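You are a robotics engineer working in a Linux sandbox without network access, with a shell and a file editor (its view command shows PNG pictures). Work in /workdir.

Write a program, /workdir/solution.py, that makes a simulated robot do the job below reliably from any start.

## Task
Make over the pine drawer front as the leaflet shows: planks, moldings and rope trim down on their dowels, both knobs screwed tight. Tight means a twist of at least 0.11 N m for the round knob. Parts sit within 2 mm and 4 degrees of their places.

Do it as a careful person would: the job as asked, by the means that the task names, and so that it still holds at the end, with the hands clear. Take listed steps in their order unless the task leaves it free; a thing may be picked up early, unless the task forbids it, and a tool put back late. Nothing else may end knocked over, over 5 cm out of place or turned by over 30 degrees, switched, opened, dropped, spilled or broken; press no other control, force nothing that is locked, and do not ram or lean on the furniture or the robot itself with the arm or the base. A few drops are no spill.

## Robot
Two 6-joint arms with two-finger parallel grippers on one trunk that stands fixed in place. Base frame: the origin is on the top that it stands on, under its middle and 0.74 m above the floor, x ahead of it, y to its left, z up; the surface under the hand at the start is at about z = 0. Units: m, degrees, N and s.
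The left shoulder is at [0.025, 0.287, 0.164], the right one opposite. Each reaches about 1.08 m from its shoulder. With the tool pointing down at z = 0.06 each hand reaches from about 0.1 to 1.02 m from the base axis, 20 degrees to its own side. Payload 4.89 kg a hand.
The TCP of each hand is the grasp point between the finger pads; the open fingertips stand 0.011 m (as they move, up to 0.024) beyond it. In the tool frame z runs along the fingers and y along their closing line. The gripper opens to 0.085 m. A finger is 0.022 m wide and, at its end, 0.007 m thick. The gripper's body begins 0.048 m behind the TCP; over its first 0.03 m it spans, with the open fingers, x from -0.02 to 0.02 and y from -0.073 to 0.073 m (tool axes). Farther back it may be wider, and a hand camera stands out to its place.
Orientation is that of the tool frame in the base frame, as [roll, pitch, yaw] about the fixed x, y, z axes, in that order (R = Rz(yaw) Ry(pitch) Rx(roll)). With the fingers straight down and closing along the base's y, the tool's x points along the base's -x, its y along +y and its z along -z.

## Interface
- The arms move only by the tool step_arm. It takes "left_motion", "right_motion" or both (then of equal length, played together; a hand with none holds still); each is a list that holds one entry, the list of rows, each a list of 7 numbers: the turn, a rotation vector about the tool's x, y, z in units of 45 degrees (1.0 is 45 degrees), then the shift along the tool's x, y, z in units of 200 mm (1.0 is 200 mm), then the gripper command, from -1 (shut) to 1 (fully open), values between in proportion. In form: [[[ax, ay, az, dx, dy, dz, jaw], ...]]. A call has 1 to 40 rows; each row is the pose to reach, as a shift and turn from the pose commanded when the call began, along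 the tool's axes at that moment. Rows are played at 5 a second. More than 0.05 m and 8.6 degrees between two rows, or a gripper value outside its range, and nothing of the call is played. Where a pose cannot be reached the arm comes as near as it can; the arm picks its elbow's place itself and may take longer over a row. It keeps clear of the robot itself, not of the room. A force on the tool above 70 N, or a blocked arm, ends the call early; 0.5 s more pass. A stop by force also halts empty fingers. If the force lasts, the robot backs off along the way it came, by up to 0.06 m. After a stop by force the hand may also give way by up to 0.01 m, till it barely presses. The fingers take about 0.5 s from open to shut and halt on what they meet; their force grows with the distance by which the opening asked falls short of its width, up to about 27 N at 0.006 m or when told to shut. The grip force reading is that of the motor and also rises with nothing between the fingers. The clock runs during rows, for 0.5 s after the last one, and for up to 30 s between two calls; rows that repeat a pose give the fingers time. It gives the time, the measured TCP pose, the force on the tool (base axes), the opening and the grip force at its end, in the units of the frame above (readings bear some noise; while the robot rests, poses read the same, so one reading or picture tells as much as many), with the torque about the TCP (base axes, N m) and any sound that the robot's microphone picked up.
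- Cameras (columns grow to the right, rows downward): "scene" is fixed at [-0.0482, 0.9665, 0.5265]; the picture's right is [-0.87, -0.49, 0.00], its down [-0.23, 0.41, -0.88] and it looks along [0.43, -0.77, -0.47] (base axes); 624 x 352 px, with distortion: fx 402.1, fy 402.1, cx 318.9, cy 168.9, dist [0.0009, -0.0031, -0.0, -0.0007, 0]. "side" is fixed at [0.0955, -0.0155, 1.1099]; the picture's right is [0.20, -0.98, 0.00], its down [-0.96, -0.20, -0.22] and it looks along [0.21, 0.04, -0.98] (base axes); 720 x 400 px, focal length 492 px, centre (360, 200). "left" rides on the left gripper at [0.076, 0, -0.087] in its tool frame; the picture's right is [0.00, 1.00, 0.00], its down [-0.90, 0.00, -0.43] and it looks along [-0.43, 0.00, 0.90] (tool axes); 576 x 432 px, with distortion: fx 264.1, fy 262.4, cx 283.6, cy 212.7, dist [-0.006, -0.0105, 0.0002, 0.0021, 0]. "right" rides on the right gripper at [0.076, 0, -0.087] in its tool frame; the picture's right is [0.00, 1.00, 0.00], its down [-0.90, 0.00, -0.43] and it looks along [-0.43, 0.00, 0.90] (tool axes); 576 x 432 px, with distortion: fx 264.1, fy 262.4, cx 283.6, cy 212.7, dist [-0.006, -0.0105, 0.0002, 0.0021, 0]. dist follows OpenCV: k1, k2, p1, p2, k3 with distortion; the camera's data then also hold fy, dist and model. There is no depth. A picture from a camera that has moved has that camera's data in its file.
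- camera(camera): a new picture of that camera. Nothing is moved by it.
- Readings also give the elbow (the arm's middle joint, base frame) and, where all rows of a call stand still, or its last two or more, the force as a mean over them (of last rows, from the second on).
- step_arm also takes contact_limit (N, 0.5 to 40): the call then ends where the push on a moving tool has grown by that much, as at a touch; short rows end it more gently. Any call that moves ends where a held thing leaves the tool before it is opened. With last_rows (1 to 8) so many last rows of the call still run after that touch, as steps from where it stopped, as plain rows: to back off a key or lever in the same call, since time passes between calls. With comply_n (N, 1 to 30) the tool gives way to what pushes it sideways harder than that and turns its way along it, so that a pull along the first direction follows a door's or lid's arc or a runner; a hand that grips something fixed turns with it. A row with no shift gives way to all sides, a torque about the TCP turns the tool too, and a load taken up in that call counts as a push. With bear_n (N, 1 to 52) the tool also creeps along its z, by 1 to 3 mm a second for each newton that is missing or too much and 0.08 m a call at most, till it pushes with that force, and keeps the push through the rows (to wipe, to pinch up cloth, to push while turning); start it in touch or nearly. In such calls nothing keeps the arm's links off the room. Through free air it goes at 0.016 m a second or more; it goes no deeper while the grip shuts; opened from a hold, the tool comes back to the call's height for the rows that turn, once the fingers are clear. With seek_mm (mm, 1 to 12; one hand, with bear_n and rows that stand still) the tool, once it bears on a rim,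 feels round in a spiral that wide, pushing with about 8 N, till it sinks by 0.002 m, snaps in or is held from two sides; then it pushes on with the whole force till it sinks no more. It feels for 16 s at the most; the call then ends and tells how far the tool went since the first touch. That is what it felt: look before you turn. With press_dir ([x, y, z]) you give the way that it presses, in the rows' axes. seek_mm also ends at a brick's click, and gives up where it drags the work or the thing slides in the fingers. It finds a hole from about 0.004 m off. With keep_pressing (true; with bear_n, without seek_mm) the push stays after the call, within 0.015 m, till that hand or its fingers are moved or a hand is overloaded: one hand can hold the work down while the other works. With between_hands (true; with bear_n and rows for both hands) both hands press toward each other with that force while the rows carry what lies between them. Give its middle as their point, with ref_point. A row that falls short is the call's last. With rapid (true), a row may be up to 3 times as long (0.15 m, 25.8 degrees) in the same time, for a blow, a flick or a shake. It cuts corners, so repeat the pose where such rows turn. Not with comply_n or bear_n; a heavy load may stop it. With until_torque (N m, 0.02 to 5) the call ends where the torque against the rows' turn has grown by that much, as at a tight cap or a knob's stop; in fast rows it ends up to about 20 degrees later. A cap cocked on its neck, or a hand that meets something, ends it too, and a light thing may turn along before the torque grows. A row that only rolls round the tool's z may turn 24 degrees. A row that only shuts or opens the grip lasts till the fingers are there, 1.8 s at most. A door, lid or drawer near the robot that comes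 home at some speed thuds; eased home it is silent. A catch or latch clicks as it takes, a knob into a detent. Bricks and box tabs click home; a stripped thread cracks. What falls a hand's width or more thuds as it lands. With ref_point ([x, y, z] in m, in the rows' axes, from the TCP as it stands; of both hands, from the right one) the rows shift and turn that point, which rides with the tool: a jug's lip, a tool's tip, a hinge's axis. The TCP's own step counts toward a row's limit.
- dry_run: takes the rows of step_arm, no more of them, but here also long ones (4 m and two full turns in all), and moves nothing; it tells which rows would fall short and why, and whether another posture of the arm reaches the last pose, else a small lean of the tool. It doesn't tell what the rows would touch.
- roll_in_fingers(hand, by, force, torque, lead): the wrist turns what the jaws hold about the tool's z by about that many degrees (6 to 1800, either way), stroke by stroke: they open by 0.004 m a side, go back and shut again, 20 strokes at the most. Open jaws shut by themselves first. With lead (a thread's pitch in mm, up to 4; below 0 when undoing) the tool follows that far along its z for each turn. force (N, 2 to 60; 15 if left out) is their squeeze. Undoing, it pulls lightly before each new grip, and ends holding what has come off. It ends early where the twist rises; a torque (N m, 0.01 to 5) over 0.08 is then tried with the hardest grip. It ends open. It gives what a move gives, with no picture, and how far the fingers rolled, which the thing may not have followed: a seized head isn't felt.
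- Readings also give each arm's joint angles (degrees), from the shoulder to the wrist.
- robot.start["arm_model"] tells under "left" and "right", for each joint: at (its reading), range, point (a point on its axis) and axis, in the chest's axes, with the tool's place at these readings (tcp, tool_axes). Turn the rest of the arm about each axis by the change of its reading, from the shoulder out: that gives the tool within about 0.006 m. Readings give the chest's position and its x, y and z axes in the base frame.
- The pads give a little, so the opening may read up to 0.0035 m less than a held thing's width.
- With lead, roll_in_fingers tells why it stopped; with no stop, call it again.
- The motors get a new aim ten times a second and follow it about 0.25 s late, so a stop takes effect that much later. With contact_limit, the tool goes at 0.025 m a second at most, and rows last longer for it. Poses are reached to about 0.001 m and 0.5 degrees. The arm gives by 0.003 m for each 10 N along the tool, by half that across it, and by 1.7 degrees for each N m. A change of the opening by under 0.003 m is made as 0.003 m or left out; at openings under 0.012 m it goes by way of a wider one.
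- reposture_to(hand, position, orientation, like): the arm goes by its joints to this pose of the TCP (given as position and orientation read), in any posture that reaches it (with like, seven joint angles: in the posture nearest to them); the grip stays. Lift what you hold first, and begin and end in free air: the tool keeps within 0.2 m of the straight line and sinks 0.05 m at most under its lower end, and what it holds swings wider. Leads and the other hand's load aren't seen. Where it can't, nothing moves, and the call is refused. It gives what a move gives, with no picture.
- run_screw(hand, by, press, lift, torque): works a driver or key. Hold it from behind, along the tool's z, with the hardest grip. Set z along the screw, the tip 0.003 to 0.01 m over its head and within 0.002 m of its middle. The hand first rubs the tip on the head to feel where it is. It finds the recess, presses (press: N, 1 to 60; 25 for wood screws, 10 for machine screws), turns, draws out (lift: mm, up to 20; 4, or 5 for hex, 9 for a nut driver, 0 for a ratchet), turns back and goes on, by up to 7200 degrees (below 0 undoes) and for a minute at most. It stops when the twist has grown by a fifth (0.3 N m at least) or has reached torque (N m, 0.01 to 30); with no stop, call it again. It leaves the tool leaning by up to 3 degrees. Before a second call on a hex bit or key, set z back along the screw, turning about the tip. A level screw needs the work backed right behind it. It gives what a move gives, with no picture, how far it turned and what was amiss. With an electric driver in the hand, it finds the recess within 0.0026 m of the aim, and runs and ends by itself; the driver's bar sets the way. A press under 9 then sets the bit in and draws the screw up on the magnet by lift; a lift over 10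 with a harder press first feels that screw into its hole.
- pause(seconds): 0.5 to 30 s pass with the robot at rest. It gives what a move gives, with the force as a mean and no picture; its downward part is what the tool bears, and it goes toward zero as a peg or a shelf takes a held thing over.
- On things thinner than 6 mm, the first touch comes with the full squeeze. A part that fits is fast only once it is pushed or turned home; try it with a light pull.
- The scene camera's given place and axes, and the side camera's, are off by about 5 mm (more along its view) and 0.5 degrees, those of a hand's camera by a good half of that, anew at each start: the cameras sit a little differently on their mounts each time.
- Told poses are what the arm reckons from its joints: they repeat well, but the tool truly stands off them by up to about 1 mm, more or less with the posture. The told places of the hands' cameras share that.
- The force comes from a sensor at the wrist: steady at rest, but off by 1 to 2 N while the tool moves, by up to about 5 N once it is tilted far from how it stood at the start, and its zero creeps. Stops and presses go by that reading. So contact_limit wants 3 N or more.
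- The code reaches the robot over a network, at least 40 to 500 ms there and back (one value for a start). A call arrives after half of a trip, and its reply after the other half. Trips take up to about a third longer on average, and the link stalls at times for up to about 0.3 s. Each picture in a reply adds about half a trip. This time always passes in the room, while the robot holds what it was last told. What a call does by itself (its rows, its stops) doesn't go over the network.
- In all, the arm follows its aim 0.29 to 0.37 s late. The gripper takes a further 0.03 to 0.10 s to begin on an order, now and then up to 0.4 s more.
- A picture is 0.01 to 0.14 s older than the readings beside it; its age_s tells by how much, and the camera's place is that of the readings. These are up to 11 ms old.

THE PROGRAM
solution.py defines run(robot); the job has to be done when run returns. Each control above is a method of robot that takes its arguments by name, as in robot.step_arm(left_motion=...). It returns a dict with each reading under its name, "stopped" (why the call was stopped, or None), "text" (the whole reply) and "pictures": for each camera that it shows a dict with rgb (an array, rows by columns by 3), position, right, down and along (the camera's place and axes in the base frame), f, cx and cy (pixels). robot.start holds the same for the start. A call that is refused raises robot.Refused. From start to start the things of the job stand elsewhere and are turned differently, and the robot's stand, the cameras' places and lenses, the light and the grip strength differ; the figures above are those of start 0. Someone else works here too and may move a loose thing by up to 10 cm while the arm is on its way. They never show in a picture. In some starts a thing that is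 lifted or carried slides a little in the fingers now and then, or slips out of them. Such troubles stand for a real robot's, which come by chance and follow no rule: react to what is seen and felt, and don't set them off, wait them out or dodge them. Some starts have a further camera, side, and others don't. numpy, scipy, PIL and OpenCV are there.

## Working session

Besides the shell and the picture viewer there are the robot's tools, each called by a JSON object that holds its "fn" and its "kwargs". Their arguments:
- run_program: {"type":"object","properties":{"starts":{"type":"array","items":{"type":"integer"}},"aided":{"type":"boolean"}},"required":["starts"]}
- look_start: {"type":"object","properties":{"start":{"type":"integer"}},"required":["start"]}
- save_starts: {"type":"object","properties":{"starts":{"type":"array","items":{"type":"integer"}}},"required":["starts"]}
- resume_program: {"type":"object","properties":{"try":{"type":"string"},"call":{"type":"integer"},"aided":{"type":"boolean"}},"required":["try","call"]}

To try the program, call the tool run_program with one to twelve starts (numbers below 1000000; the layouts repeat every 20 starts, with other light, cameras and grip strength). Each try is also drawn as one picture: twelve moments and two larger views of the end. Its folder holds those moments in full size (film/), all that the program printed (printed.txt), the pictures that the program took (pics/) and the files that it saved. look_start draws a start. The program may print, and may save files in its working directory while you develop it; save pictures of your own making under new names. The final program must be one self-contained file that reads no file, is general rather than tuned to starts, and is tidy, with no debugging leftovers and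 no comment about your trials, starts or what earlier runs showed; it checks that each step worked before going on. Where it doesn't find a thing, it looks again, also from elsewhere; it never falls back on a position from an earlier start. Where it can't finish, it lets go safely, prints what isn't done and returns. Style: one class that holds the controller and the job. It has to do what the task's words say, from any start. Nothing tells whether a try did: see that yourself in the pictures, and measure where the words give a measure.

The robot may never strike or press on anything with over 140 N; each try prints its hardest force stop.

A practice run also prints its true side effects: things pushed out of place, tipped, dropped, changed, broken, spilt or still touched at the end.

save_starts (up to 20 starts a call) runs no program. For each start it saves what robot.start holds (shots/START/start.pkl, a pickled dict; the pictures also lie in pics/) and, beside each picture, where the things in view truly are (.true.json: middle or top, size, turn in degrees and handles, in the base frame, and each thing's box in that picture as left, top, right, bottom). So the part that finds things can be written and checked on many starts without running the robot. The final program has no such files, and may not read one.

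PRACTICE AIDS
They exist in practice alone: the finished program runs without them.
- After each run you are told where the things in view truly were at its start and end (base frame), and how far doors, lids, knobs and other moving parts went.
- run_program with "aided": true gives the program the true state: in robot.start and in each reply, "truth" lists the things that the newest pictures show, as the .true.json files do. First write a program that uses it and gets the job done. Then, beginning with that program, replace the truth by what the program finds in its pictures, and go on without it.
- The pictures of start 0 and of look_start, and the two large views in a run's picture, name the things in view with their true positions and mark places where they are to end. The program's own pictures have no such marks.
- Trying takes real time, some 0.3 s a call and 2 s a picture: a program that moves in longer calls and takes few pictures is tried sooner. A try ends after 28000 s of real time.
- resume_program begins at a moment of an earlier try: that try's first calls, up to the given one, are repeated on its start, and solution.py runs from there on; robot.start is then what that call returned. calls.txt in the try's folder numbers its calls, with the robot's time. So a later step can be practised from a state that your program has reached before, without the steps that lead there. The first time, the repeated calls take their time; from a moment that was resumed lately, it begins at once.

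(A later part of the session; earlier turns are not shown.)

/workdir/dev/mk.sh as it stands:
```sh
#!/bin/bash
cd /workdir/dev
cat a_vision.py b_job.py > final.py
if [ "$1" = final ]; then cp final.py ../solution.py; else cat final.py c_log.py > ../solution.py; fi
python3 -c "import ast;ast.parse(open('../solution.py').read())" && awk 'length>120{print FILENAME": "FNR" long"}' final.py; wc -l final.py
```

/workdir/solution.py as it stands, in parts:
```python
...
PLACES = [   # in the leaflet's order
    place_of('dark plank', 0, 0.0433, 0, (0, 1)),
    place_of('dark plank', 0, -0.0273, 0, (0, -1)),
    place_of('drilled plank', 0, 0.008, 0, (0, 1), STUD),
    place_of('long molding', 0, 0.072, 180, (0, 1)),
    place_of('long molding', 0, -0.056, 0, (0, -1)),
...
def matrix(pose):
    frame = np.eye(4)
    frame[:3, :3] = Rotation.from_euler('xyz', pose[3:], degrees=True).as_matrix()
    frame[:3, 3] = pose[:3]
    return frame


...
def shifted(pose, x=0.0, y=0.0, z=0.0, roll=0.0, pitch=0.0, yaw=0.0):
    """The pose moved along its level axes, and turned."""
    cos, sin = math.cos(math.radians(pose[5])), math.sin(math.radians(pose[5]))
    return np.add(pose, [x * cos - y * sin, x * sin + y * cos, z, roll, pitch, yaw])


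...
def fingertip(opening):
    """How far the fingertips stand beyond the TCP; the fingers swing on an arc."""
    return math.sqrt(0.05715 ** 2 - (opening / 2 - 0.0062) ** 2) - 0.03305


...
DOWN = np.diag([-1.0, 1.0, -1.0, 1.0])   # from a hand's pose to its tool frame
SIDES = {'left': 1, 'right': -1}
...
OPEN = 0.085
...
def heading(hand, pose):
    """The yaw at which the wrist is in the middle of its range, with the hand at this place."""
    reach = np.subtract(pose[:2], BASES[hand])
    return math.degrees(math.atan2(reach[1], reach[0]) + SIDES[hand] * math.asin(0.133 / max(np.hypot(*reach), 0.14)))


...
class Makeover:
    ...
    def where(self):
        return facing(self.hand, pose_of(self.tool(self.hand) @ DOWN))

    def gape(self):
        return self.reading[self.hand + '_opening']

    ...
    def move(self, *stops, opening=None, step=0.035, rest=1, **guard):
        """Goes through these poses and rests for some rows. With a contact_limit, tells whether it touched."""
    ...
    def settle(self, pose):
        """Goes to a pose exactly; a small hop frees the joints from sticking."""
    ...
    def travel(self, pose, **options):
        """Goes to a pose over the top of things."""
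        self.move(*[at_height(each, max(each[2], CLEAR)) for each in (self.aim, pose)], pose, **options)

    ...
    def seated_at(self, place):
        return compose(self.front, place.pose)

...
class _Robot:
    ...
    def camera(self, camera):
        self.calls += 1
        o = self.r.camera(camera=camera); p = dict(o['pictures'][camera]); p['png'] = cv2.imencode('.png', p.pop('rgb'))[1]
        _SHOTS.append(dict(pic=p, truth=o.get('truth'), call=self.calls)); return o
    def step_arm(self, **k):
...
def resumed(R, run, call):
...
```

View /workdir/runs/029_start103/film.png

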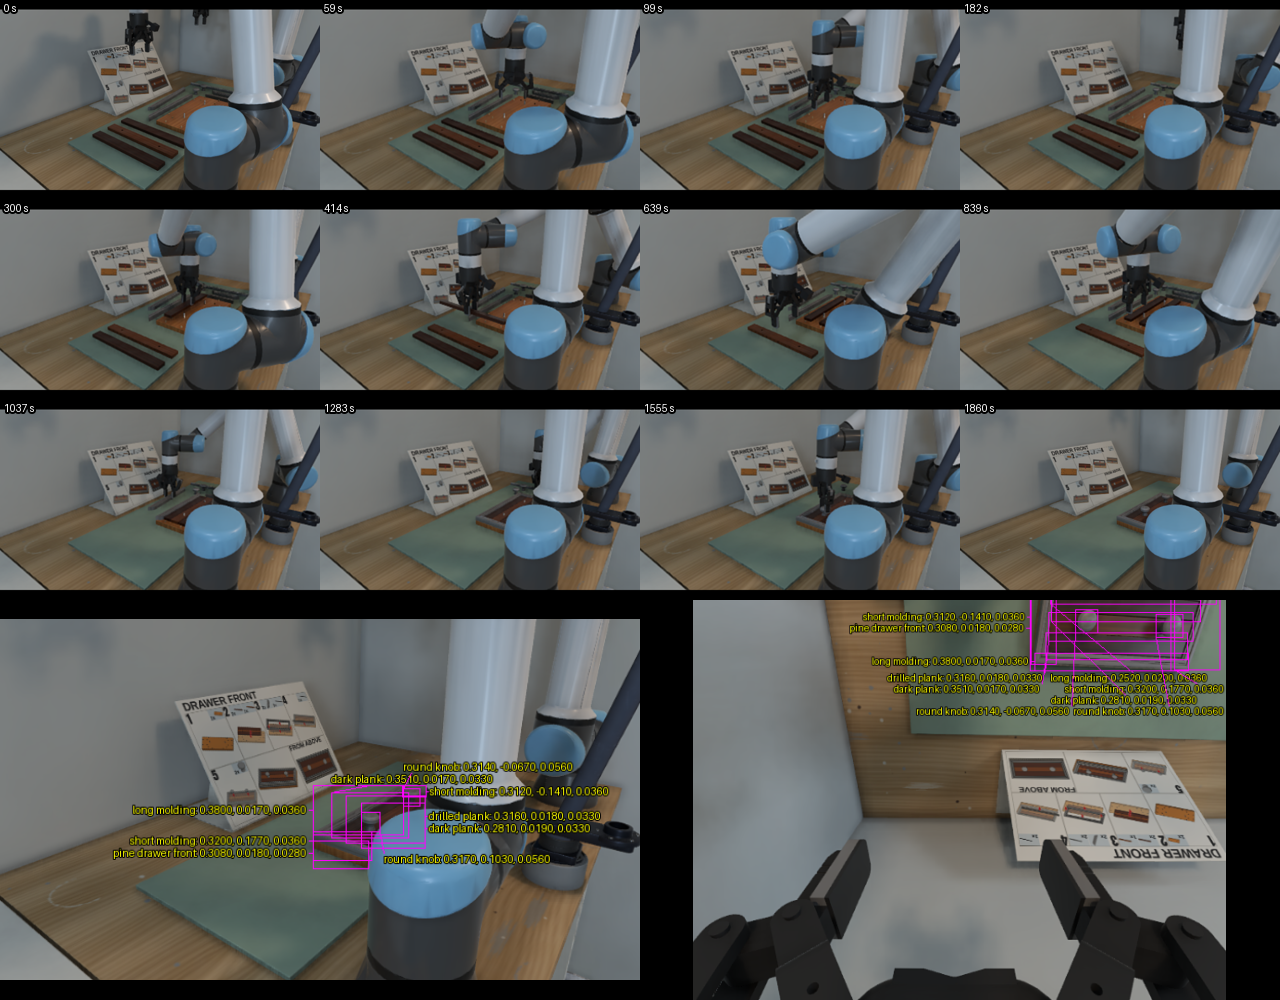

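```bash
cd /workdir; for s in 100 101 102 103 104 105 106 107 108 109; do echo "== $s"; grep -E "roll|text" runs/029_start$s/log.txt | grep -v "roll [0-9]* None" | cut -c1-170; done
```

```text
== 100
[1147]   roll 488 the twist at the wrist rose to the torque asked for 9.0 [0.3036, 0.1577, 0.0815] 0.0536 []
[1419]   roll 546 the twist at the wrist rose to the torque asked for 9.0 [0.3079, -0.0133, 0.0822] 0.0524 []
== 101
[906]   roll 451 the twist at the wrist rose to the torque asked for 0.0 [0.3091, 0.1653, 0.0826] 0.0536 []
[1149]   roll 504 the twist at the wrist rose to the torque asked for 7.0 [0.2991, -0.0051, 0.0818] 0.0536 []
== 102
[901]   roll 475 the twist at the wrist rose to the torque asked for 152.0 [0.2923, -0.0299, 0.0821] 0.0535 []
[1190]   roll 546 the twist at the wrist rose to the torque asked for 10.0 [0.3012, 0.1403, 0.0821] 0.0535 []
== 103
[731]   text 351 right hand out of reach, approached as far as the arm can: row 5 (row 5: the arm would meet the other arm; short by 0.009 m and 0.0 degrees)
[1562]   roll 695 the twist at the wrist rose to the torque asked for 15.0 [0.3198, 0.1054, 0.0818] 0.0525 []
[1830]   roll 755 the twist at the wrist rose to the torque asked for 9.0 [0.3168, -0.0655, 0.0816] 0.052 []
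== 104
[1131]   roll 513 the twist at the wrist rose to the torque asked for 10.0 [0.3349, 0.1077, 0.083] 0.0536 []
[1399]   roll 574 the twist at the wrist rose to the torque asked for 10.0 [0.333, -0.0632, 0.0826] 0.0536 []
== 105
[1096]   roll 489 the twist at the wrist rose to the torque asked for 0.0 [0.31, 0.1585, 0.082] 0.0532 []
[1434]   roll 578 the twist at the wrist rose to the torque asked for 12.0 [0.3132, -0.0137, 0.0823] 0.0532 []
== 106
[1187]   roll 580 the twist at the wrist rose to the torque asked for 9.0 [0.3004, 0.1551, 0.0826] 0.0536 []
[1438]   roll 640 the twist at the wrist rose to the torque asked for 10.0 [0.2998, -0.0155, 0.0821] 0.0536 []
== 107
[906]   roll 441 the twist at the wrist rose to the torque asked for 15.0 [0.2796, 0.1617, 0.0822] 0.0536 []
[1154]   roll 500 the twist at the wrist rose to the torque asked for 9.0 [0.28, -0.0081, 0.0819] 0.0524 []
== 108
[1033]   roll 473 the twist at the wrist rose to the torque asked for 1.0 [0.3296, 0.1618, 0.0818] 0.054 []
[1296]   roll 534 the twist at the wrist rose to the torque asked for 152.0 [0.3268, -0.0108, 0.0824] 0.0537 []
== 109
[1136]   roll 485 the twist at the wrist rose to the torque asked for 8.0 [0.3017, 0.1579, 0.0825] 0.0536 []
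[1389]   roll 532 the twist at the wrist rose to the torque asked for 8.0 [0.2991, -0.013, 0.0822] 0.0536 []
```

```bash
cd /workdir; grep -n -B14 -A16 "text 351" runs/029_start103/log.txt | cut -c1-200; tail -5 runs/029_start103/calls.txt; cat dev/ex11.py
```

```text
195-[709]   fit [97, 98, 99, 100, 101, 102, 103, 104] chg [1.4, -0.7, 0.0, 0.0, 0.0, 0.6] doubt [0.0, 0.0, 0.0] share 1.00 ends 1.00 pins 38 bias -0.16
196-[709]   stock drilled plank [280.0, 94.0, 27.0, 0.0, 0.0, 86.4] 0.42
197-[709]   stock dark plank [354.0, 20.0, 27.0, 0.0, 0.0, 88.1] 0.23
198-[709]   stock long molding [438.0, 20.0, 9.0, 0.0, 0.0, 89.2] 0.86
199-[709]   stock long molding [506.0, -62.0, 9.0, 0.0, 0.0, 93.8] 0.82
200-[709]   stock rope trim [372.0, -326.0, 9.0, 0.0, 0.0, 0.0] 0.65
201-[709]   stock long molding [484.0, -52.0, 9.0, 0.0, 0.0, 89.2] 0.54
202-[709]   stock short molding [302.0, -254.0, 9.0, 0.0, 0.0, 177.2] 0.84
203-[709]   stock short molding [298.0, -198.0, 9.0, 0.0, 0.0, 177.2] 0.82
204-[709]   stock short molding [302.0, -218.0, 9.0, 0.0, 0.0, 0.0] 0.50
205-[709]   stock knob [434.0, -278.0, 9.0, 0.0, 0.0, 0.0] 0.85
206-[709]   stock knob [436.0, -202.0, 9.0, 0.0, 0.0, 0.0] 0.83
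207-[709]   stock knob [478.0, -20.0, 9.0, 0.0, 0.0, 0.0] 0.37
208-[709] > find drilled plank call 344
209:[731]   text 351 right hand out of reach, approached as far as the arm can: row 5 (row 5: the arm would meet the other arm; short by 0.009 m and 0.0 degrees)
210-[739]   search 9591 [278.7, 92.2, 43.9, 38.5, 0.6, 86.8]
211-[739]   fit [105, 106, 107, 108, 109, 110] chg [-0.9, 0.4, 2.3, -23.3, 0.6, 0.4] doubt [0.0, 0.0, 0.1] share 0.72 ends 0.74 pins 0 bias 0.98
212-[739]   fit [105, 106, 107, 108, 109, 110] chg [-1.3, 0.6, 1.3, 0.6, -0.6, -0.0] doubt [0.0, 0.0, 0.0] share 0.98 ends 0.99 pins 0 bias 0.69
213-[739]   identified [105, 106, 107, 108, 109, 110] ('drilled plank', [278.0, 91.0, 45.2, 0.6, 0.1, 86.8], 'ASKEW') truth None
214-[739] > pick drilled plank  call 356
215-[753]   touch above end 0.1 free [277.9, 91.4, 62.6, 0.1, 0.1, 86.8] off [-0.1, 0.4] [0.2, -0.1, 0.0] 0.0464
216-[760] > check_unmoved drilled plank call 363
217-[763]   held [-0.5, 0.0, -25.1, 0.0, 0.0, 0.0] 0.0339
218-[766] > recover call 366
219-[766] > lay_aside call 366
220-[777]   touch above end 10.1 stopped [346.7, 292.3, 34.2, 0.0, -0.2, -0.2] off [0.2, 0.3] [0.5, 0.4, 1.0] 0.0339
221-[777] > let_go call 369
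222-[787] === fill drilled plank call 373 shot 111
223-[787] > survey call 373
224-[822]   fit [111, 112, 113, 114, 115, 116, 117, 118, 119, 120] chg [-0.8, 0.9, 0.0, 0.0, 0.0, 0.5] doubt [0.0, 0.0, 0.0] share 1.00 ends 1.00 pins 52 bias -0.12
225-[822]   stock drilled plank [346.0, 292.0, 9.0, 0.0, 0.0, 0.0] 0.92
759 1851.7 s step_arm
760 1853.1 s step_arm
761 1854.7 s step_arm
762 1855.1 s camera
763 1859.8 s step_arm

def run(robot):
    R = _Robot(robot); j = resumed(R, RUN, CALL)
    _f = j.fill
    def fill(place):
        if any(place is p for p in j.seated): return
        _log('=== fill', place.name, 'call', R.calls, 'shot', len(_SHOTS)); _f(place)
    j.fill = fill
    for h in SIDES: j.openings[h] = min(j.reading[h + '_opening'], OPEN)
    try: j.run()
    except Exception:
        _log(_tb.format_exc()); print(_tb.format_exc())
    finally: _save()
```

```bash
cd /workdir/dev; tail -6 ../runs/029_start101/calls.txt; cat > ex12.py <<'EOF'

def run(robot):
    R = _Robot(robot); j = resumed(R, RUN, CALL)
    for h in SIDES: j.openings[h] = min(j.reading[h + '_opening'], OPEN)
    def yaws():
        o = robot.camera(camera=j.hand)
        return [(t['centre'], t['yaw']) for t in o.get('truth', []) if 'knob' in t['name'] or 'pine' in t['name']]
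    for place, way in zip(PLACES[8:], (-1, 1)):
        seat = j.seated_at(place)
        pose = np.r_[seat[:2], seat[2] + place.kind.grip + fingertip(0.036), 0, 0, heading(j.hand, seat)]
        j.travel(pose, opening=0.05); j.settle(pose)
        print('before', yaws())
        j.move(opening=0, rest=5)
        t0 = np.array(j.reading[j.hand + '_torque']); print('gape', j.gape(), 'torque', t0)
        for k in range(14):
            j.aim = shifted(j.aim, yaw=way * 0.6)
            back = np.linalg.inv(matrix(shifted(j.aim, yaw=-way * 0.6)) @ DOWN) @ matrix(j.aim) @ DOWN
            row = np.r_[Rotation.from_matrix(back[:3, :3]).as_rotvec(degrees=True) / 45, back[:3, 3] / 0.2, -1].tolist()
            j.reading = robot.step_arm(**{j.hand + '_motion': [[row] * 3]})
            tz = j.reading[j.hand + '_torque'][2] - t0[2]
            print('way', way, k, 'yaw %.2f' % (j.where()[5] - pose[5]), 'tz %.3f' % tz)
            if abs(tz) > 0.17: break
        j.move(opening=0.05, rest=4); j.move(shifted(j.aim, z=0.06)); print('after', yaws())
EOF
./mk.sh; cat ex12.py >> ../solution.py; echo "RUN, CALL = '029_start101', 509" >> ../solution.py
```

```text
507 1167.9 s step_arm
508 1171.2 s step_arm
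509 1172.4 s step_arm
510 1173.7 s step_arm
511 1173.8 s camera
512 1178.3 s step_arm
1339 final.py
```

{"fn": "resume_program", "kwargs": {"try": "029_start101", "call": 509, "aided": true}}

```text
start 101: the program ran to its end; ended at 1198 s after 22 calls; force stops 0; side effects: none; picture: runs/030_start101/film.png
truly, at the start (base frame, m): pine drawer front middle [0.297, 0.081, 0.028], turned -93.0 degrees; long molding middle [0.427, 0.074, 0.018], turned -93.0 degrees; long molding middle [0.481, 0.072, 0.018], turned 87.0 degrees; short molding middle [0.28, -0.138, 0.018], turned 177.0 degrees; short molding middle [0.277, -0.194, 0.018], turned -3.0 degrees; drilled plank middle [0.365, 0.373, 0.015], turned -3.0 degrees; dark plank middle [0.361, 0.306, 0.015], turned -3.0 degrees; dark plank middle [0.368, 0.44, 0.015], turned -3.0 degrees; rope trim middle [0.344, -0.267, 0.017], turned -3.0 degrees; round knob middle [0.415, -0.145, 0.026], turned -93.0 degrees; round knob middle [0.412, -0.207, 0.026], turned -93.0 degrees; drawer front leaflet middle [0.673, 0.071, 0.133], turned -90.0 degrees; drawer front work board middle [0.361, 0.078, 0.005], turned -93.0 degrees
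truly, at the end (base frame, m): pine drawer front middle [0.295, 0.078, 0.028], turned -94.0 degrees; long molding middle [0.366, 0.073, 0.036], turned 86.0 degrees; long molding middle [0.239, 0.082, 0.036], turned -94.0 degrees; short molding middle [0.292, -0.081, 0.036], turned -4.0 degrees; short molding middle [0.313, 0.236, 0.036], turned 176.0 degrees; drilled plank middle [0.303, 0.078, 0.033], turned -94.0 degrees; dark plank middle [0.338, 0.075, 0.033], turned -94.0 degrees; dark plank middle [0.268, 0.08, 0.033], turned -94.0 degrees; rope trim middle [0.219, 0.083, 0.035], turned 86.0 degrees; round knob middle [0.308, 0.163, 0.056], turned -145.0 degrees; round knob middle [0.297, -0.007, 0.056], turned -72.0 degrees; drawer front work board middle [0.362, 0.078, 0.005], turned -93.0 degrees; drawer front leaflet middle [0.673, 0.071, 0.133], turned -90.0 degrees
before [([0.294, 0.079, 0.028], -94.0), ([0.308, 0.163, 0.056], -145.0), ([0.297, -0.006, 0.056], -73.0)]
gape 0.036 torque [-0.1  -0.02  0.01]
way -1 0 yaw -0.29 tz 0.210
after [([0.294, 0.079, 0.028], -94.0), ([0.308, 0.163, 0.056], -145.0), ([0.297, -0.006, 0.056], -73.0)]
before [([0.294, 0.079, 0.028], -94.0), ([0.308, 0.163, 0.056], -145.0), ([0.297, -0.006, 0.056], -73.0)]
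gape 0.036 torque [-0.37 -0.18  0.04]
way 1 0 yaw 0.62 tz -0.220
after [([0.295, 0.078, 0.028], -94.0), ([0.308, 0.163, 0.056], -145.0), ([0.297, -0.007, 0.056], -72.0)]
```

```bash
cd /workdir/dev; ./mk.sh
```

```text
1339 final.py
```

{"fn": "run_program", "kwargs": {"starts": [110,111,112,113,114,115,116,117,118,119]}}

```text
start 110: the program ran to its end; ended at 1314 s after 509 calls; force stops 0; side effects: none; picture: runs/031_start110/film.png
truly, at the start (base frame, m): pine drawer front middle [0.272, 0.076, 0.028], turned -90.0 degrees; long molding middle [0.403, 0.076, 0.018], turned -90.0 degrees; long molding middle [0.456, 0.076, 0.018], turned 90.0 degrees; short molding middle [0.267, -0.144, 0.018], turned -180.0 degrees; short molding middle [0.267, -0.199, 0.018], turned 0.0 degrees; drilled plank middle [0.325, 0.371, 0.015], turned 0.0 degrees; dark plank middle [0.325, 0.304, 0.015], turned 0.0 degrees; dark plank middle [0.325, 0.438, 0.015], turned 0.0 degrees; rope trim middle [0.337, -0.269, 0.017], turned 0.0 degrees; round knob middle [0.402, -0.144, 0.026], turned -90.0 degrees; round knob middle [0.417, -0.202, 0.026], turned 129.0 degrees; drawer front leaflet middle [0.633, 0.101, 0.133], turned -90.0 degrees; drawer front work board middle [0.337, 0.076, 0.005], turned -90.0 degrees
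truly, at the end (base frame, m): pine drawer front middle [0.268, 0.073, 0.028], turned -90.0 degrees; long molding middle [0.34, 0.073, 0.036], turned 89.0 degrees; long molding middle [0.212, 0.074, 0.036], turned -91.0 degrees; short molding middle [0.277, 0.232, 0.036], turned 179.0 degrees; short molding middle [0.275, -0.086, 0.036], turned -1.0 degrees; drilled plank middle [0.276, 0.073, 0.033], turned -90.0 degrees; dark plank middle [0.312, 0.073, 0.033], turned -90.0 degrees; dark plank middle [0.241, 0.073, 0.033], turned -90.0 degrees; rope trim middle [0.193, 0.074, 0.035], turned 90.0 degrees; round knob middle [0.277, 0.158, 0.056], turned -151.0 degrees; round knob middle [0.275, -0.012, 0.056], turned 82.0 degrees
The drawer front is made over.

start 111: the program ran to its end; ended at 1165 s after 503 calls; force stops 0; side effects: none; picture: runs/031_start111/film.png
truly, at the start (base frame, m): pine drawer front middle [0.314, 0.071, 0.028], turned -91.0 degrees; long molding middle [0.445, 0.069, 0.018], turned -91.0 degrees; long molding middle [0.499, 0.069, 0.018], turned 89.0 degrees; short molding middle [0.307, -0.149, 0.018], turned 179.0 degrees; short molding middle [0.307, -0.205, 0.018], turned -1.0 degrees; drilled plank middle [0.37, 0.365, 0.015], turned -1.0 degrees; dark plank middle [0.369, 0.298, 0.015], turned -1.0 degrees; dark plank middle [0.371, 0.432, 0.015], turned -1.0 degrees; rope trim middle [0.376, -0.275, 0.017], turned -1.0 degrees; round knob middle [0.451, -0.152, 0.026], turned -1.0 degrees; round knob middle [0.442, -0.213, 0.026], turned -91.0 degrees; drawer front leaflet middle [0.68, 0.102, 0.133], turned -89.0 degrees; drawer front work board middle [0.379, 0.07, 0.005], turned -91.0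 degrees
truly, at the end (base frame, m): pine drawer front middle [0.311, 0.069, 0.028], turned -91.0 degrees; long molding middle [0.383, 0.067, 0.036], turned 89.0 degrees; long molding middle [0.255, 0.07, 0.036], turned -91.0 degrees; short molding middle [0.322, 0.228, 0.036], turned 179.0 degrees; short molding middle [0.317, -0.091, 0.036], turned -1.0 degrees; drilled plank middle [0.319, 0.068, 0.033], turned -91.0 degrees; dark plank middle [0.284, 0.069, 0.033], turned -91.0 degrees; dark plank middle [0.354, 0.068, 0.033], turned -91.0 degrees; rope trim middle [0.236, 0.07, 0.035], turned 89.0 degrees; round knob middle [0.32, 0.153, 0.056], turned 93.0 degrees; round knob middle [0.318, -0.017, 0.056], turned -69.0 degrees
The drawer front is made over.

start 112: the program ran to its end; ended at 1402 s after 523 calls; force stops 0; side effects: none; picture: runs/031_start112/film.png
truly, at the start (base frame, m): pine drawer front middle [0.266, 0.069, 0.028], turned -89.0 degrees; long molding middle [0.397, 0.071, 0.018], turned -89.0 degrees; long molding middle [0.45, 0.071, 0.018], turned 91.0 degrees; short molding middle [0.264, -0.151, 0.018], turned -179.0 degrees; short molding middle [0.265, -0.206, 0.018], turned 1.0 degrees; drilled plank middle [0.315, 0.365, 0.015], turned 1.0 degrees; dark plank middle [0.316, 0.298, 0.015], turned 1.0 degrees; dark plank middle [0.314, 0.432, 0.015], turned 1.0 degrees; rope trim middle [0.336, -0.275, 0.017], turned 1.0 degrees; round knob middle [0.399, -0.149, 0.026], turned -89.0 degrees; round knob middle [0.413, -0.218, 0.026], turned 51.0 degrees; drawer front leaflet middle [0.632, 0.076, 0.133], turned -90.0 degrees; drawer front work board middle [0.331, 0.07, 0.005], turned -89.0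 degrees
truly, at the end (base frame, m): pine drawer front middle [0.264, 0.068, 0.028], turned -90.0 degrees; long molding middle [0.337, 0.068, 0.036], turned 90.0 degrees; long molding middle [0.208, 0.068, 0.036], turned -90.0 degrees; short molding middle [0.273, -0.091, 0.036], turned 0.0 degrees; short molding middle [0.271, 0.227, 0.036], turned -180.0 degrees; drilled plank middle [0.272, 0.068, 0.033], turned -90.0 degrees; dark plank middle [0.237, 0.068, 0.033], turned -90.0 degrees; dark plank middle [0.307, 0.068, 0.033], turned -90.0 degrees; rope trim middle [0.189, 0.067, 0.035], turned 90.0 degrees; round knob middle [0.272, 0.153, 0.056], turned -137.0 degrees; round knob middle [0.273, -0.017, 0.056], turned -10.0 degrees
The drawer front is made over.

start 113: the program ran to its end; ended at 1516 s after 562 calls; force stops 0; side effects: none; picture: runs/031_start113/film.png
truly, at the start (base frame, m): pine drawer front middle [0.254, 0.02, 0.028], turned -90.0 degrees; long molding middle [0.384, 0.02, 0.018], turned -90.0 degrees; long molding middle [0.438, 0.021, 0.018], turned 90.0 degrees; short molding middle [0.249, -0.2, 0.018], turned -180.0 degrees; short molding middle [0.249, -0.255, 0.018], turned 0.0 degrees; drilled plank middle [0.306, 0.315, 0.015], turned 0.0 degrees; dark plank middle [0.306, 0.248, 0.015], turned 0.0 degrees; dark plank middle [0.306, 0.382, 0.015], turned 0.0 degrees; rope trim middle [0.319, -0.325, 0.017], turned 0.0 degrees; round knob middle [0.384, -0.2, 0.026], turned -90.0 degrees; round knob middle [0.384, -0.262, 0.026], turned -90.0 degrees; drawer front leaflet middle [0.632, -0.068, 0.133], turned -90.0 degrees; drawer front work board middle [0.319, 0.02, 0.005], turned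 -90.0 degrees
truly, at the end (base frame, m): pine drawer front middle [0.251, 0.019, 0.028], turned -90.0 degrees; long molding middle [0.323, 0.019, 0.036], turned 90.0 degrees; long molding middle [0.195, 0.019, 0.036], turned -90.0 degrees; short molding middle [0.258, -0.14, 0.036], turned 0.0 degrees; short molding middle [0.26, 0.178, 0.036], turned -180.0 degrees; drilled plank middle [0.259, 0.019, 0.033], turned -90.0 degrees; dark plank middle [0.294, 0.019, 0.033], turned -90.0 degrees; dark plank middle [0.223, 0.019, 0.033], turned -90.0 degrees; rope trim middle [0.176, 0.019, 0.035], turned 90.0 degrees; round knob middle [0.259, 0.104, 0.056], turned -127.0 degrees; round knob middle [0.258, -0.066, 0.056], turned -68.0 degrees
knob: the knob has moved
The drawer front is made over.

start 114: the program ran to its end; ended at 1273 s after 548 calls; force stops 0; side effects: none; picture: runs/031_start114/film.png
truly, at the start (base frame, m): pine drawer front middle [0.298, 0.076, 0.028], turned -90.0 degrees; long molding middle [0.429, 0.075, 0.018], turned -90.0 degrees; long molding middle [0.482, 0.075, 0.018], turned 90.0 degrees; short molding middle [0.292, -0.144, 0.018], turned 180.0 degrees; short molding middle [0.292, -0.199, 0.018], turned 0.0 degrees; drilled plank middle [0.353, 0.371, 0.015], turned 0.0 degrees; dark plank middle [0.352, 0.304, 0.015], turned 0.0 degrees; dark plank middle [0.353, 0.438, 0.015], turned 0.0 degrees; rope trim middle [0.361, -0.269, 0.017], turned 0.0 degrees; round knob middle [0.427, -0.145, 0.026], turned -90.0 degrees; round knob middle [0.418, -0.224, 0.026], turned 90.0 degrees; drawer front leaflet middle [0.667, 0.046, 0.133], turned -86.0 degrees; drawer front work board middle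 [0.363, 0.076, 0.005], turned -90.0 degrees
truly, at the end (base frame, m): pine drawer front middle [0.296, 0.075, 0.028], turned -90.0 degrees; long molding middle [0.368, 0.074, 0.036], turned 89.0 degrees; long molding middle [0.24, 0.075, 0.036], turned -90.0 degrees; short molding middle [0.305, 0.234, 0.036], turned 180.0 degrees; short molding middle [0.302, -0.084, 0.036], turned 0.0 degrees; drilled plank middle [0.304, 0.075, 0.033], turned -90.0 degrees; dark plank middle [0.338, 0.074, 0.033], turned -90.0 degrees; dark plank middle [0.268, 0.075, 0.033], turned -90.0 degrees; rope trim middle [0.22, 0.075, 0.035], turned 90.0 degrees; round knob middle [0.304, 0.159, 0.056], turned -95.0 degrees; round knob middle [0.303, -0.011, 0.056], turned 126.0 degrees
short molding: the short molding has moved
The drawer front is made over.

start 115: the program ran to its end; ended at 1280 s after 512 calls; force stops 0; side effects: none; picture: runs/031_start115/film.png
truly, at the start (base frame, m): pine drawer front middle [0.315, 0.073, 0.028], turned -91.0 degrees; long molding middle [0.446, 0.07, 0.018], turned -91.0 degrees; long molding middle [0.499, 0.069, 0.018], turned 89.0 degrees; short molding middle [0.306, -0.147, 0.018], turned 179.0 degrees; short molding middle [0.287, -0.198, 0.018], turned -170.0 degrees; drilled plank middle [0.373, 0.367, 0.015], turned -1.0 degrees; dark plank middle [0.372, 0.3, 0.015], turned -1.0 degrees; dark plank middle [0.374, 0.434, 0.015], turned -1.0 degrees; rope trim middle [0.374, -0.273, 0.017], turned -1.0 degrees; round knob middle [0.441, -0.15, 0.026], turned -91.0 degrees; round knob middle [0.44, -0.212, 0.026], turned -91.0 degrees; drawer front leaflet middle [0.682, 0.076, 0.133],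 turned -90.0 degrees; drawer front work board middle [0.38, 0.071, 0.005], turned -91.0 degrees
truly, at the end (base frame, m): pine drawer front middle [0.311, 0.07, 0.028], turned -91.0 degrees; long molding middle [0.383, 0.069, 0.036], turned 89.0 degrees; long molding middle [0.255, 0.072, 0.036], turned -91.0 degrees; short molding middle [0.315, -0.088, 0.036], turned -1.0 degrees; short molding middle [0.323, 0.229, 0.036], turned 179.0 degrees; drilled plank middle [0.319, 0.07, 0.033], turned -91.0 degrees; dark plank middle [0.354, 0.07, 0.033], turned -91.0 degrees; dark plank middle [0.284, 0.071, 0.033], turned -91.0 degrees; rope trim middle [0.235, 0.072, 0.035], turned 89.0 degrees; round knob middle [0.321, 0.155, 0.056], turned -8.0 degrees; round knob middle [0.317, -0.015, 0.056], turned -78.0 degrees
The drawer front is made over.

start 116: the program ran to its end; ended at 1705 s after 819 calls; force stops 0; side effects: none; picture: runs/031_start116/film.png
truly, at the start (base frame, m): pine drawer front middle [0.277, 0.025, 0.028], turned -90.0 degrees; long molding middle [0.407, 0.024, 0.018], turned -90.0 degrees; long molding middle [0.461, 0.024, 0.018], turned 90.0 degrees; short molding middle [0.27, -0.195, 0.018], turned 180.0 degrees; short molding middle [0.27, -0.25, 0.018], turned 0.0 degrees; drilled plank middle [0.331, 0.32, 0.015], turned 0.0 degrees; dark plank middle [0.331, 0.253, 0.015], turned 0.0 degrees; dark plank middle [0.328, 0.458, 0.015], turned 10.0 degrees; rope trim middle [0.34, -0.32, 0.017], turned 0.0 degrees; round knob middle [0.405, -0.196, 0.026], turned -90.0 degrees; round knob middle [0.405, -0.258, 0.026], turned -90.0 degrees; drawer front leaflet middle [0.632, 0.026, 0.133],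 turned -90.0 degrees; drawer front work board middle [0.342, 0.025, 0.005], turned -90.0 degrees
truly, at the end (base frame, m): pine drawer front middle [0.273, 0.023, 0.028], turned -90.0 degrees; long molding middle [0.345, 0.022, 0.036], turned 90.0 degrees; long molding middle [0.217, 0.024, 0.036], turned -90.0 degrees; short molding middle [0.28, -0.136, 0.036], turned 0.0 degrees; short molding middle [0.282, 0.182, 0.036], turned 179.0 degrees; drilled plank middle [0.281, 0.023, 0.033], turned -90.0 degrees; dark plank middle [0.316, 0.022, 0.033], turned -90.0 degrees; dark plank middle [0.246, 0.023, 0.033], turned -90.0 degrees; rope trim middle [0.197, 0.023, 0.035], turned 90.0 degrees; round knob middle [0.281, 0.108, 0.056], turned -145.0 degrees; round knob middle [0.28, -0.062, 0.056], turned -142.0 degrees
dark plank: the dark plank has moved
dark plank: stopped in row 15 (left hand): the held thing left the tool; the commanded pose is now the measured one
dark plank: the dark plank lay askew and is laid flat first
dark plank: stopped in row 2 (left hand): the held thing left the tool; the commanded pose is now the measured one
dark plank: the dark plank lay askew and is laid flat first
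long molding: stopped in row 5 (right hand): the held thing left the tool; the commanded pose is now the measured one
The drawer front is made over.

start 117: the program ran to its end; ended at 1650 s after 746 calls; force stops 0; side effects: none; picture: runs/031_start117/film.png
truly, at the start (base frame, m): pine drawer front middle [0.322, 0.076, 0.028], turned -90.0 degrees; long molding middle [0.453, 0.076, 0.018], turned -90.0 degrees; long molding middle [0.507, 0.091, 0.018], turned 85.0 degrees; short molding middle [0.317, -0.144, 0.018], turned -180.0 degrees; short molding middle [0.317, -0.199, 0.018], turned 0.0 degrees; drilled plank middle [0.375, 0.371, 0.015], turned 0.0 degrees; dark plank middle [0.375, 0.304, 0.015], turned 0.0 degrees; dark plank middle [0.375, 0.438, 0.015], turned 0.0 degrees; rope trim middle [0.387, -0.269, 0.017], turned 0.0 degrees; round knob middle [0.452, -0.144, 0.026], turned -90.0 degrees; round knob middle [0.452, -0.206, 0.026], turned -90.0 degrees; drawer front leaflet middle [0.679, 0.108, 0.133], turned -92.0 degrees; drawer front work board middle [0.387, 0.076, 0.005], turned -90.0 degrees
truly, at the end (base frame, m): pine drawer front middle [0.32, 0.074, 0.028], turned -90.0 degrees; long molding middle [0.392, 0.074, 0.036], turned 90.0 degrees; long molding middle [0.264, 0.074, 0.036], turned -90.0 degrees; short molding middle [0.327, -0.085, 0.036], turned 0.0 degrees; short molding middle [0.328, 0.233, 0.036], turned 179.0 degrees; drilled plank middle [0.328, 0.074, 0.033], turned -90.0 degrees; dark plank middle [0.293, 0.074, 0.033], turned -90.0 degrees; dark plank middle [0.363, 0.074, 0.033], turned -90.0 degrees; rope trim middle [0.244, 0.074, 0.035], turned 90.0 degrees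; round knob middle [0.328, 0.159, 0.056], turned 5.0 degrees; round knob middle [0.327, -0.011, 0.056], turned -50.0 degrees
dark plank: the dark plank has moved
dark plank: the dark plank lay askew and is laid flat first
rope trim: the rope trim is not down
rope trim: the rope trim is not down
rope trim: the rope trim lay askew and is laid flat first
The drawer front is made over.

start 118: the program ran to its end; ended at 1317 s after 536 calls; force stops 0; side effects: none; picture: runs/031_start118/film.png
truly, at the start (base frame, m): pine drawer front middle [0.296, -0.025, 0.028], turned -90.0 degrees; long molding middle [0.427, -0.024, 0.018], turned -90.0 degrees; long molding middle [0.48, -0.024, 0.018], turned 90.0 degrees; short molding middle [0.293, -0.245, 0.018], turned -180.0 degrees; short molding middle [0.294, -0.301, 0.018], turned 0.0 degrees; drilled plank middle [0.347, 0.27, 0.015], turned 0.0 degrees; dark plank middle [0.347, 0.203, 0.015], turned 0.0 degrees; dark plank middle [0.346, 0.337, 0.015], turned 0.0 degrees; rope trim middle [0.364, -0.37, 0.017], turned 0.0 degrees; round knob middle [0.428, -0.244, 0.026], turned -90.0 degrees; round knob middle [0.429, -0.306, 0.026], turned -90.0 degrees; drawer front leaflet middle [0.673, -0.008, 0.133], turned -93.0 degrees; drawer front work board middle [0.361, -0.025, 0.005], turned -90.0 degrees
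truly, at the end (base frame, m): pine drawer front middle [0.294, -0.026, 0.028], turned -90.0 degrees; long molding middle [0.366, -0.026, 0.036], turned 90.0 degrees; long molding middle [0.238, -0.026, 0.036], turned -90.0 degrees; short molding middle [0.303, -0.185, 0.036], turned 1.0 degrees; short molding middle [0.3, 0.133, 0.036], turned -180.0 degrees; drilled plank middle [0.302, -0.026, 0.033], turned -90.0 degrees; dark plank middle [0.266, -0.026, 0.033], turned -90.0 degrees; dark plank middle [0.337, -0.026, 0.033], turned -90.0 degrees; rope trim middle [0.218, -0.027, 0.035], turned 90.0 degrees; round knob middle [0.301, 0.059, 0.056], turned -117.0 degrees; round knob middle [0.302, -0.111, 0.056], turned -95.0 degrees
knob: stopped in row 7 (right hand): the held thing left the tool; the commanded pose is now the measured one
The drawer front is made over.

start 119: the program ran to its end; ended at 1245 s after 500 calls; force stops 0; side effects: none; picture: runs/031_start119/film.png
truly, at the start (base frame, m): pine drawer front middle [0.306, 0.071, 0.028], turned -88.0 degrees; long molding middle [0.437, 0.075, 0.018], turned -88.0 degrees; long molding middle [0.49, 0.076, 0.018], turned 92.0 degrees; short molding middle [0.307, -0.149, 0.018], turned -178.0 degrees; short molding middle [0.309, -0.204, 0.018], turned 2.0 degrees; drilled plank middle [0.351, 0.367, 0.015], turned 2.0 degrees; dark plank middle [0.353, 0.3, 0.015], turned 2.0 degrees; dark plank middle [0.349, 0.434, 0.015], turned 2.0 degrees; rope trim middle [0.381, -0.272, 0.017], turned 2.0 degrees; round knob middle [0.442, -0.145, 0.026], turned -88.0 degrees; round knob middle [0.444, -0.207, 0.026], turned -88.0 degrees; drawer front leaflet middle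 [0.678, 0.163, 0.133], turned -88.0 degrees; drawer front work board middle [0.371, 0.073, 0.005], turned -88.0 degrees
truly, at the end (base frame, m): pine drawer front middle [0.304, 0.069, 0.028], turned -89.0 degrees; long molding middle [0.376, 0.071, 0.036], turned 91.0 degrees; long molding middle [0.248, 0.068, 0.036], turned -89.0 degrees; short molding middle [0.308, 0.228, 0.036], turned -179.0 degrees; short molding middle [0.316, -0.09, 0.036], turned 2.0 degrees; drilled plank middle [0.312, 0.07, 0.033], turned -89.0 degrees; dark plank middle [0.347, 0.07, 0.033], turned -89.0 degrees; dark plank middle [0.277, 0.069, 0.033], turned -89.0 degrees; rope trim middle [0.228, 0.067, 0.035], turned 91.0 degrees; round knob middle [0.31, 0.154, 0.056], turned 2.0 degrees; round knob middle [0.314, -0.016, 0.056], turned -138.0 degrees
The drawer front is made over.
```

```bash
cd /workdir; awk '/=== fill rope/{f=1} /=== fill knob/{f=0} f' runs/031_start117/log.txt | grep -v "stock \(knob\|short\|dark\|drilled\)" | cut -c1-190; echo; grep -n -E "identified|!!|held|touch" runs/031_start117/log.txt | head -16 | cut -c1-200
```

```text
[795] === fill rope trim call 447 shot 123
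[795] > find rope trim call 447
[810]   fit [123, 124, 125, 126, 127, 128] chg [3.3, 0.8, 0.0, 0.0, 0.0, -0.0] doubt [0.1, 0.0, 0.0] share 0.94 ends 0.85 pins 0 bias -0.00
[810]   identified [123, 124, 125, 126, 127, 128] ('rope trim', [387.3, -269.2, 17.0, 0.0, 0.0, -0.0], 'flat') truth None
[810] > pick rope trim  call 459
[816]   touch above end 0.2 free [387.3, -269.0, 36.9, 0.1, 0.1, 0.1] off [0.0, 0.2] [-0.4, 0.5, 0.1] 0.0264
[817] > check_unmoved rope trim call 462
[817]   fit [129] chg [0.0, 0.1, 0.0, 0.0, 0.0, 0.0] doubt [0.0, 0.0, 0.0] share 0.96 ends 0.00 pins 0 bias 0.10
[819]   held [-0.2, 0.0, -28.0, 0.0, 0.0, -0.0] 0.0137
[823] > set_bar rope trim call 466
[823] > check_level call 466
[823]   fit [130] chg [0.0, -0.1, -0.4, 0.0, -0.6, -0.0] doubt [0.0, 0.1, 1.9] share 1.00 ends 0.00 pins 0 bias 0.34
[828]   fit [131] chg [-0.3, 0.7, 0.0, 0.0, 0.0, -0.3] doubt [0.1, 0.2, 0.0] share 0.90 ends 0.00 pins 1 bias -1.92
[834]   touch above end 18.8 stopped [248.3, 77.2, 71.8, -0.0, -0.3, 89.6] off [0.2, 0.0] [-0.3, 0.6, 0.4] 0.0137
[835]   touch above end 19.7 stopped [248.4, 77.6, 71.7, -0.2, 0.0, 89.6] off [0.3, 0.4] [-0.6, 0.8, 1.5] 0.0137
[846]   touch above end 15.3 stopped [247.5, 79.2, 68.3, -0.1, -0.1, 89.6] off [-0.6, 0.3] [-0.6, 0.2, 0.1] 0.0137
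[846] > let_go call 481
[848] > press_home rope trim call 483
[854]   touch above end 13.8 stopped [247.8, 17.1, 73.6, 0.3, 0.1, 89.6] off [0.1, 0.1] [-0.8, 0.5, 0.8] 0.0
[860]   touch above end 13.8 stopped [248.3, 136.4, 73.6, -0.3, 0.1, 89.6] off [-0.1, -0.6] [-0.5, 0.3, 1.1] 0.0
[865]   touch above end 13.8 stopped [247.9, 17.3, 73.6, 0.1, 0.0, 89.6] off [0.2, 0.3] [-0.1, 0.1, 1.0] 0.0
[870]   touch above end 13.8 stopped [248.4, 137.0, 73.6, 0.1, 0.0, 89.6] off [-0.0, 0.0] [-0.6, 0.8, 1.2] 0.0
[871]   !! press_home the rope trim is not down
[871] > recover call 493
[876] === fill rope trim call 494 shot 132
[876] > survey call 494
[905]   fit [132, 133, 134, 135, 136, 137, 138, 139, 140, 141] chg [0.4, -0.0, 0.0, 0.0, 0.0, 0.1] doubt [0.1, 0.1, 0.0] share 0.99 ends 0.96 pins 10 bias -0.66
[905]   stock rope trim [248.0, 74.0, 42.0, 0.0, 0.0, 89.2] 0.63
[905]   stock long molding [264.0, 110.0, 42.0, 0.0, 0.0, 80.0] 0.25
[905] > press_home rope trim call 515
[925]   touch above end 13.9 stopped [247.2, 136.0, 73.7, -0.2, 0.2, -90.3] off [0.7, 0.3] [0.1, 0.5, 1.6] 0.0
[930]   touch above end 13.9 stopped [246.1, 16.5, 73.7, 0.2, -0.1, -89.8] off [-0.2, 0.8] [-0.1, 0.6, 1.8] 0.0
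[935]   touch above end 13.8 stopped [247.4, 134.9, 73.6, -0.1, 0.0, -90.3] off [0.9, -0.8] [0.6, 0.9, 1.4] 0.0
[940]   touch above end 13.8 stopped [245.9, 15.4, 73.6, 0.2, 0.1, -89.8] off [-0.4, -0.3] [0.2, 0.8, 1.7] 0.0
[942]   !! press_home the rope trim is not down
[942] > find rope trim call 525
[955]   text 533 right hand out of reach, approached as far as the arm can: row 7 (row 7: the arm would meet the other arm; short by 0.016 m and 0.0 degrees)
[957]   text 535 right hand out of reach, approached as far as the arm can: row 1 (row 1: the arm would meet the other arm; short by 0.025 m and 0.0 degrees)
[961]   search 4618 [249.6, 80.4, 34.9, 175.1, -0.9, 89.5]
[961]   search 4735 [252.0, 80.5, 37.2, 74.4, 0.6, 90.0]
[961]   fit [142, 143, 144, 145, 146, 147] chg [-2.7, 1.3, -0.9, 4.7, -0.9, -0.4] doubt [0.1, 0.0, 0.1] share 0.81 ends 0.54 pins 0 bias -0.77
[961]   fit [142, 143, 144, 145, 146, 147] chg [-2.0, 1.3, -0.9, -10.8, -0.8, -0.4] doubt [0.1, 0.0, 0.1] share 0.81 ends 0.55 pins 0 bias -0.76
[961]   identified [142, 143, 144, 145, 146, 147] ('long molding', [252.0, 80.5, 37.2, 74.4, 0.6, 90.0], 'ASKEW') truth None
[961] > pick long molding  call 538
[978]   touch above end 0.6 free [252.0, 81.2, 69.7, -0.0, 0.7, 90.1] off [0.6, 0.3] [-0.5, 0.4, 0.1] 0.0344
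[979] > check_unmoved long molding call 541
[984]   touch above end -0.0 free [252.3, 81.1, 69.6, -0.0, 0.7, 90.1] off [0.9, 0.2] [-1.2, -0.4, 0.0] 0.0272
[985] > check_unmoved long molding call 544
[990]   touch above end -0.1 free [251.7, 204.7, 69.0, -0.0, 0.7, 90.1] off [0.2, -0.1] [-0.2, 0.2, -0.1] 0.0344
[991] > check_unmoved long molding call 547
[997]   touch above end -0.1 free [251.2, -43.3, 69.0, -0.0, 0.7, 90.1] off [-0.1, -0.3] [-0.4, 0.1, -0.3] 0.0344
[1003] > check_unmoved long molding call 554
[1005]   held [124.3, 8.5, -31.2, 90.0, -0.0, 0.0] 0.008
[1008] > recover call 557
[1008] > lay_aside call 557
[1017]   touch above end 4.0 stopped [447.7, -78.2, 45.2, 0.0, 0.0, 90.2] off [-0.3, 0.1] [-0.3, 0.5, 0.8] 0.008
[1017] > let_go call 560
[1024] === fill rope trim call 563 shot 148
[1024] > survey call 563
[1051]   fit [148, 149, 150, 151, 152, 153, 154, 155] chg [2.2, -1.3, 0.0, 0.0, 0.0, 0.3] doubt [0.1, 0.1, 0.0] share 0.99 ends 0.97 pins 15 bias -0.64
[1051]   stock rope trim [446.0, 48.0, 9.0, 0.0, 0.0, 90.8] 0.68
[1051]   stock long molding [496.0, 652.0, 9.0, 0.0, 0.0, 176.9] 0.26
[1051] > find rope trim call 580
[1080]   fit [156, 157, 158, 159, 160, 161] chg [-3.8, -1.0, 0.0, 0.0, 0.0, -0.7] doubt [0.1, 0.0, 0.0] share 0.96 ends 0.84 pins 0 bias 0.04
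[1080]   identified [156, 157, 158, 159, 160, 161] ('rope trim', [447.1, 44.2, 17.0, 0.0, 0.0, 90.1], 'flat') truth None
[1080] > pick rope trim  call 593
[1086]   touch above end 0.1 free [447.6, 44.2, 36.8, 0.1, 0.0, 90.2] off [0.5, 0.0] [-0.1, 0.3, 0.0] 0.0264
[1093] > check_unmoved rope trim call 600
[1093]   fit [162] chg [0.0, -0.1, 0.0, 0.0, 0.0, -0.0] doubt [0.0, 0.0, 0.0] share 0.99 ends 0.00 pins 0 bias 0.10
[1095]   held [0.1, 0.0, -27.9, -0.0, -0.0, 0.0] 0.0137
[1098] > set_bar rope trim call 604
[1098] > check_level call 604
[1098]   fit [163] chg [0.0, -0.1, -0.4, 0.0, -0.4, 0.1] doubt [0.0, 0.1, 1.9] share 1.00 ends 0.00 pins 0 bias 0.31
[1101]   fit [164] chg [-0.6, 1.4, 0.0, 0.0, 0.0, -0.3] doubt [0.1, 0.2, 0.0] share 0.88 ends 0.00 pins 1 bias -1.92
[1113]   touch above end 15.5 stopped [248.8, 77.2, 68.4, 0.1, -0.4, 89.9] off [0.2, 0.5] [0.1, -0.3, 0.3] 0.0137
[1113] > let_go call 615
[1116] > press_home rope trim call 617
[1123]   touch above end 7.0 stopped [248.2, 17.1, 66.8, -0.0, 0.1, 89.5] off [-0.2, 0.3] [0.2, 0.1, 0.6] 0.0
[1128]   touch above end 7.0 stopped [248.4, 136.6, 66.8, -0.1, 0.1, 89.9] off [-0.4, -0.2] [0.0, -0.1, 0.8] 0.0
[1132]   fit [165] chg [-0.0, -0.6, 0.0, 0.0, 0.0, 0.2] doubt [0.1, 0.2, 0.0] share 0.91 ends 0.00 pins 1 bias -0.92

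45:[119]   identified [19, 20, 21, 22, 23, 24] ('dark plank', [375.3, 303.9, 15.0, 0.0, 0.0, -0.0], 'flat') truth None
47:[125]   touch above end 7.9 stopped [375.2, 303.7, 42.4, 0.1, 0.0, 0.0] off [-0.1, -0.2] [-0.2, -0.7, 2.2] 0.0464
50:[126]   !! check_unmoved the dark plank has moved
71:[192]   identified [36, 37, 38, 39, 40, 41] ('dark plank', [375.3, 437.9, 15.0, 0.0, 0.0, 0.0], 'flat') truth None
73:[198]   touch above end 0.1 free [375.6, 438.3, 34.6, -0.1, 0.0, -0.0] off [0.3, 0.4] [0.3, 0.0, 0.1] 0.0464
76:[207]   held [0.0, 0.0, -27.4, 0.0, -0.0, 0.0] 0.034
81:[227]   touch above end 2.0 stopped [365.1, 75.9, 54.4, 0.2, 0.0, -90.2] off [-0.0, 0.1] [0.5, 0.0, 0.5] 0.034
84:[237]   touch above end 6.9 stopped [365.3, 190.7, 62.7, -0.1, -0.1, -89.7] off [0.1, -0.1] [0.5, 0.2, 1.4] 0.0
85:[243]   touch above end 6.9 stopped [364.1, -39.3, 62.7, 0.2, -0.0, -90.3] off [-0.9, -0.1] [0.5, -0.1, 1.6] 0.0
90:[262]   identified [46, 47, 48, 49, 50, 51] ('dark plank', [427.6, 328.6, 15.0, 0.0, 0.0, 1.1], 'flat') truth None
92:[268]   touch above end 8.1 stopped [427.6, 328.2, 42.6, -0.0, 0.0, 1.1] off [0.0, -0.4] [0.4, -0.3, 1.7] 0.0464
95:[274]   touch above end 7.9 stopped [427.4, 328.5, 43.4, -0.0, 0.0, 1.1] off [-0.2, -0.1] [0.2, -0.7, 2.0] 0.0391
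98:[281]   touch above end -0.0 free [551.9, 331.0, 34.5, -0.1, 0.0, 1.1] off [0.5, 0.1] [0.4, 0.1, 0.7] 0.0464
101:[285]   held [-124.2, 0.0, -26.9, 0.0, 0.0, -0.0] 0.034
104:[296]   touch above end 9.8 stopped [545.8, 310.0, 35.7, 0.1, 0.0, 0.2] off [-0.4, -0.0] [0.0, 0.3, 1.5] 0.034
124:[362]   identified [63, 64, 65, 66, 67, 68] ('dark plank', [421.6, 309.4, 15.0, 0.0, 0.0, 0.1], 'flat') truth None
```

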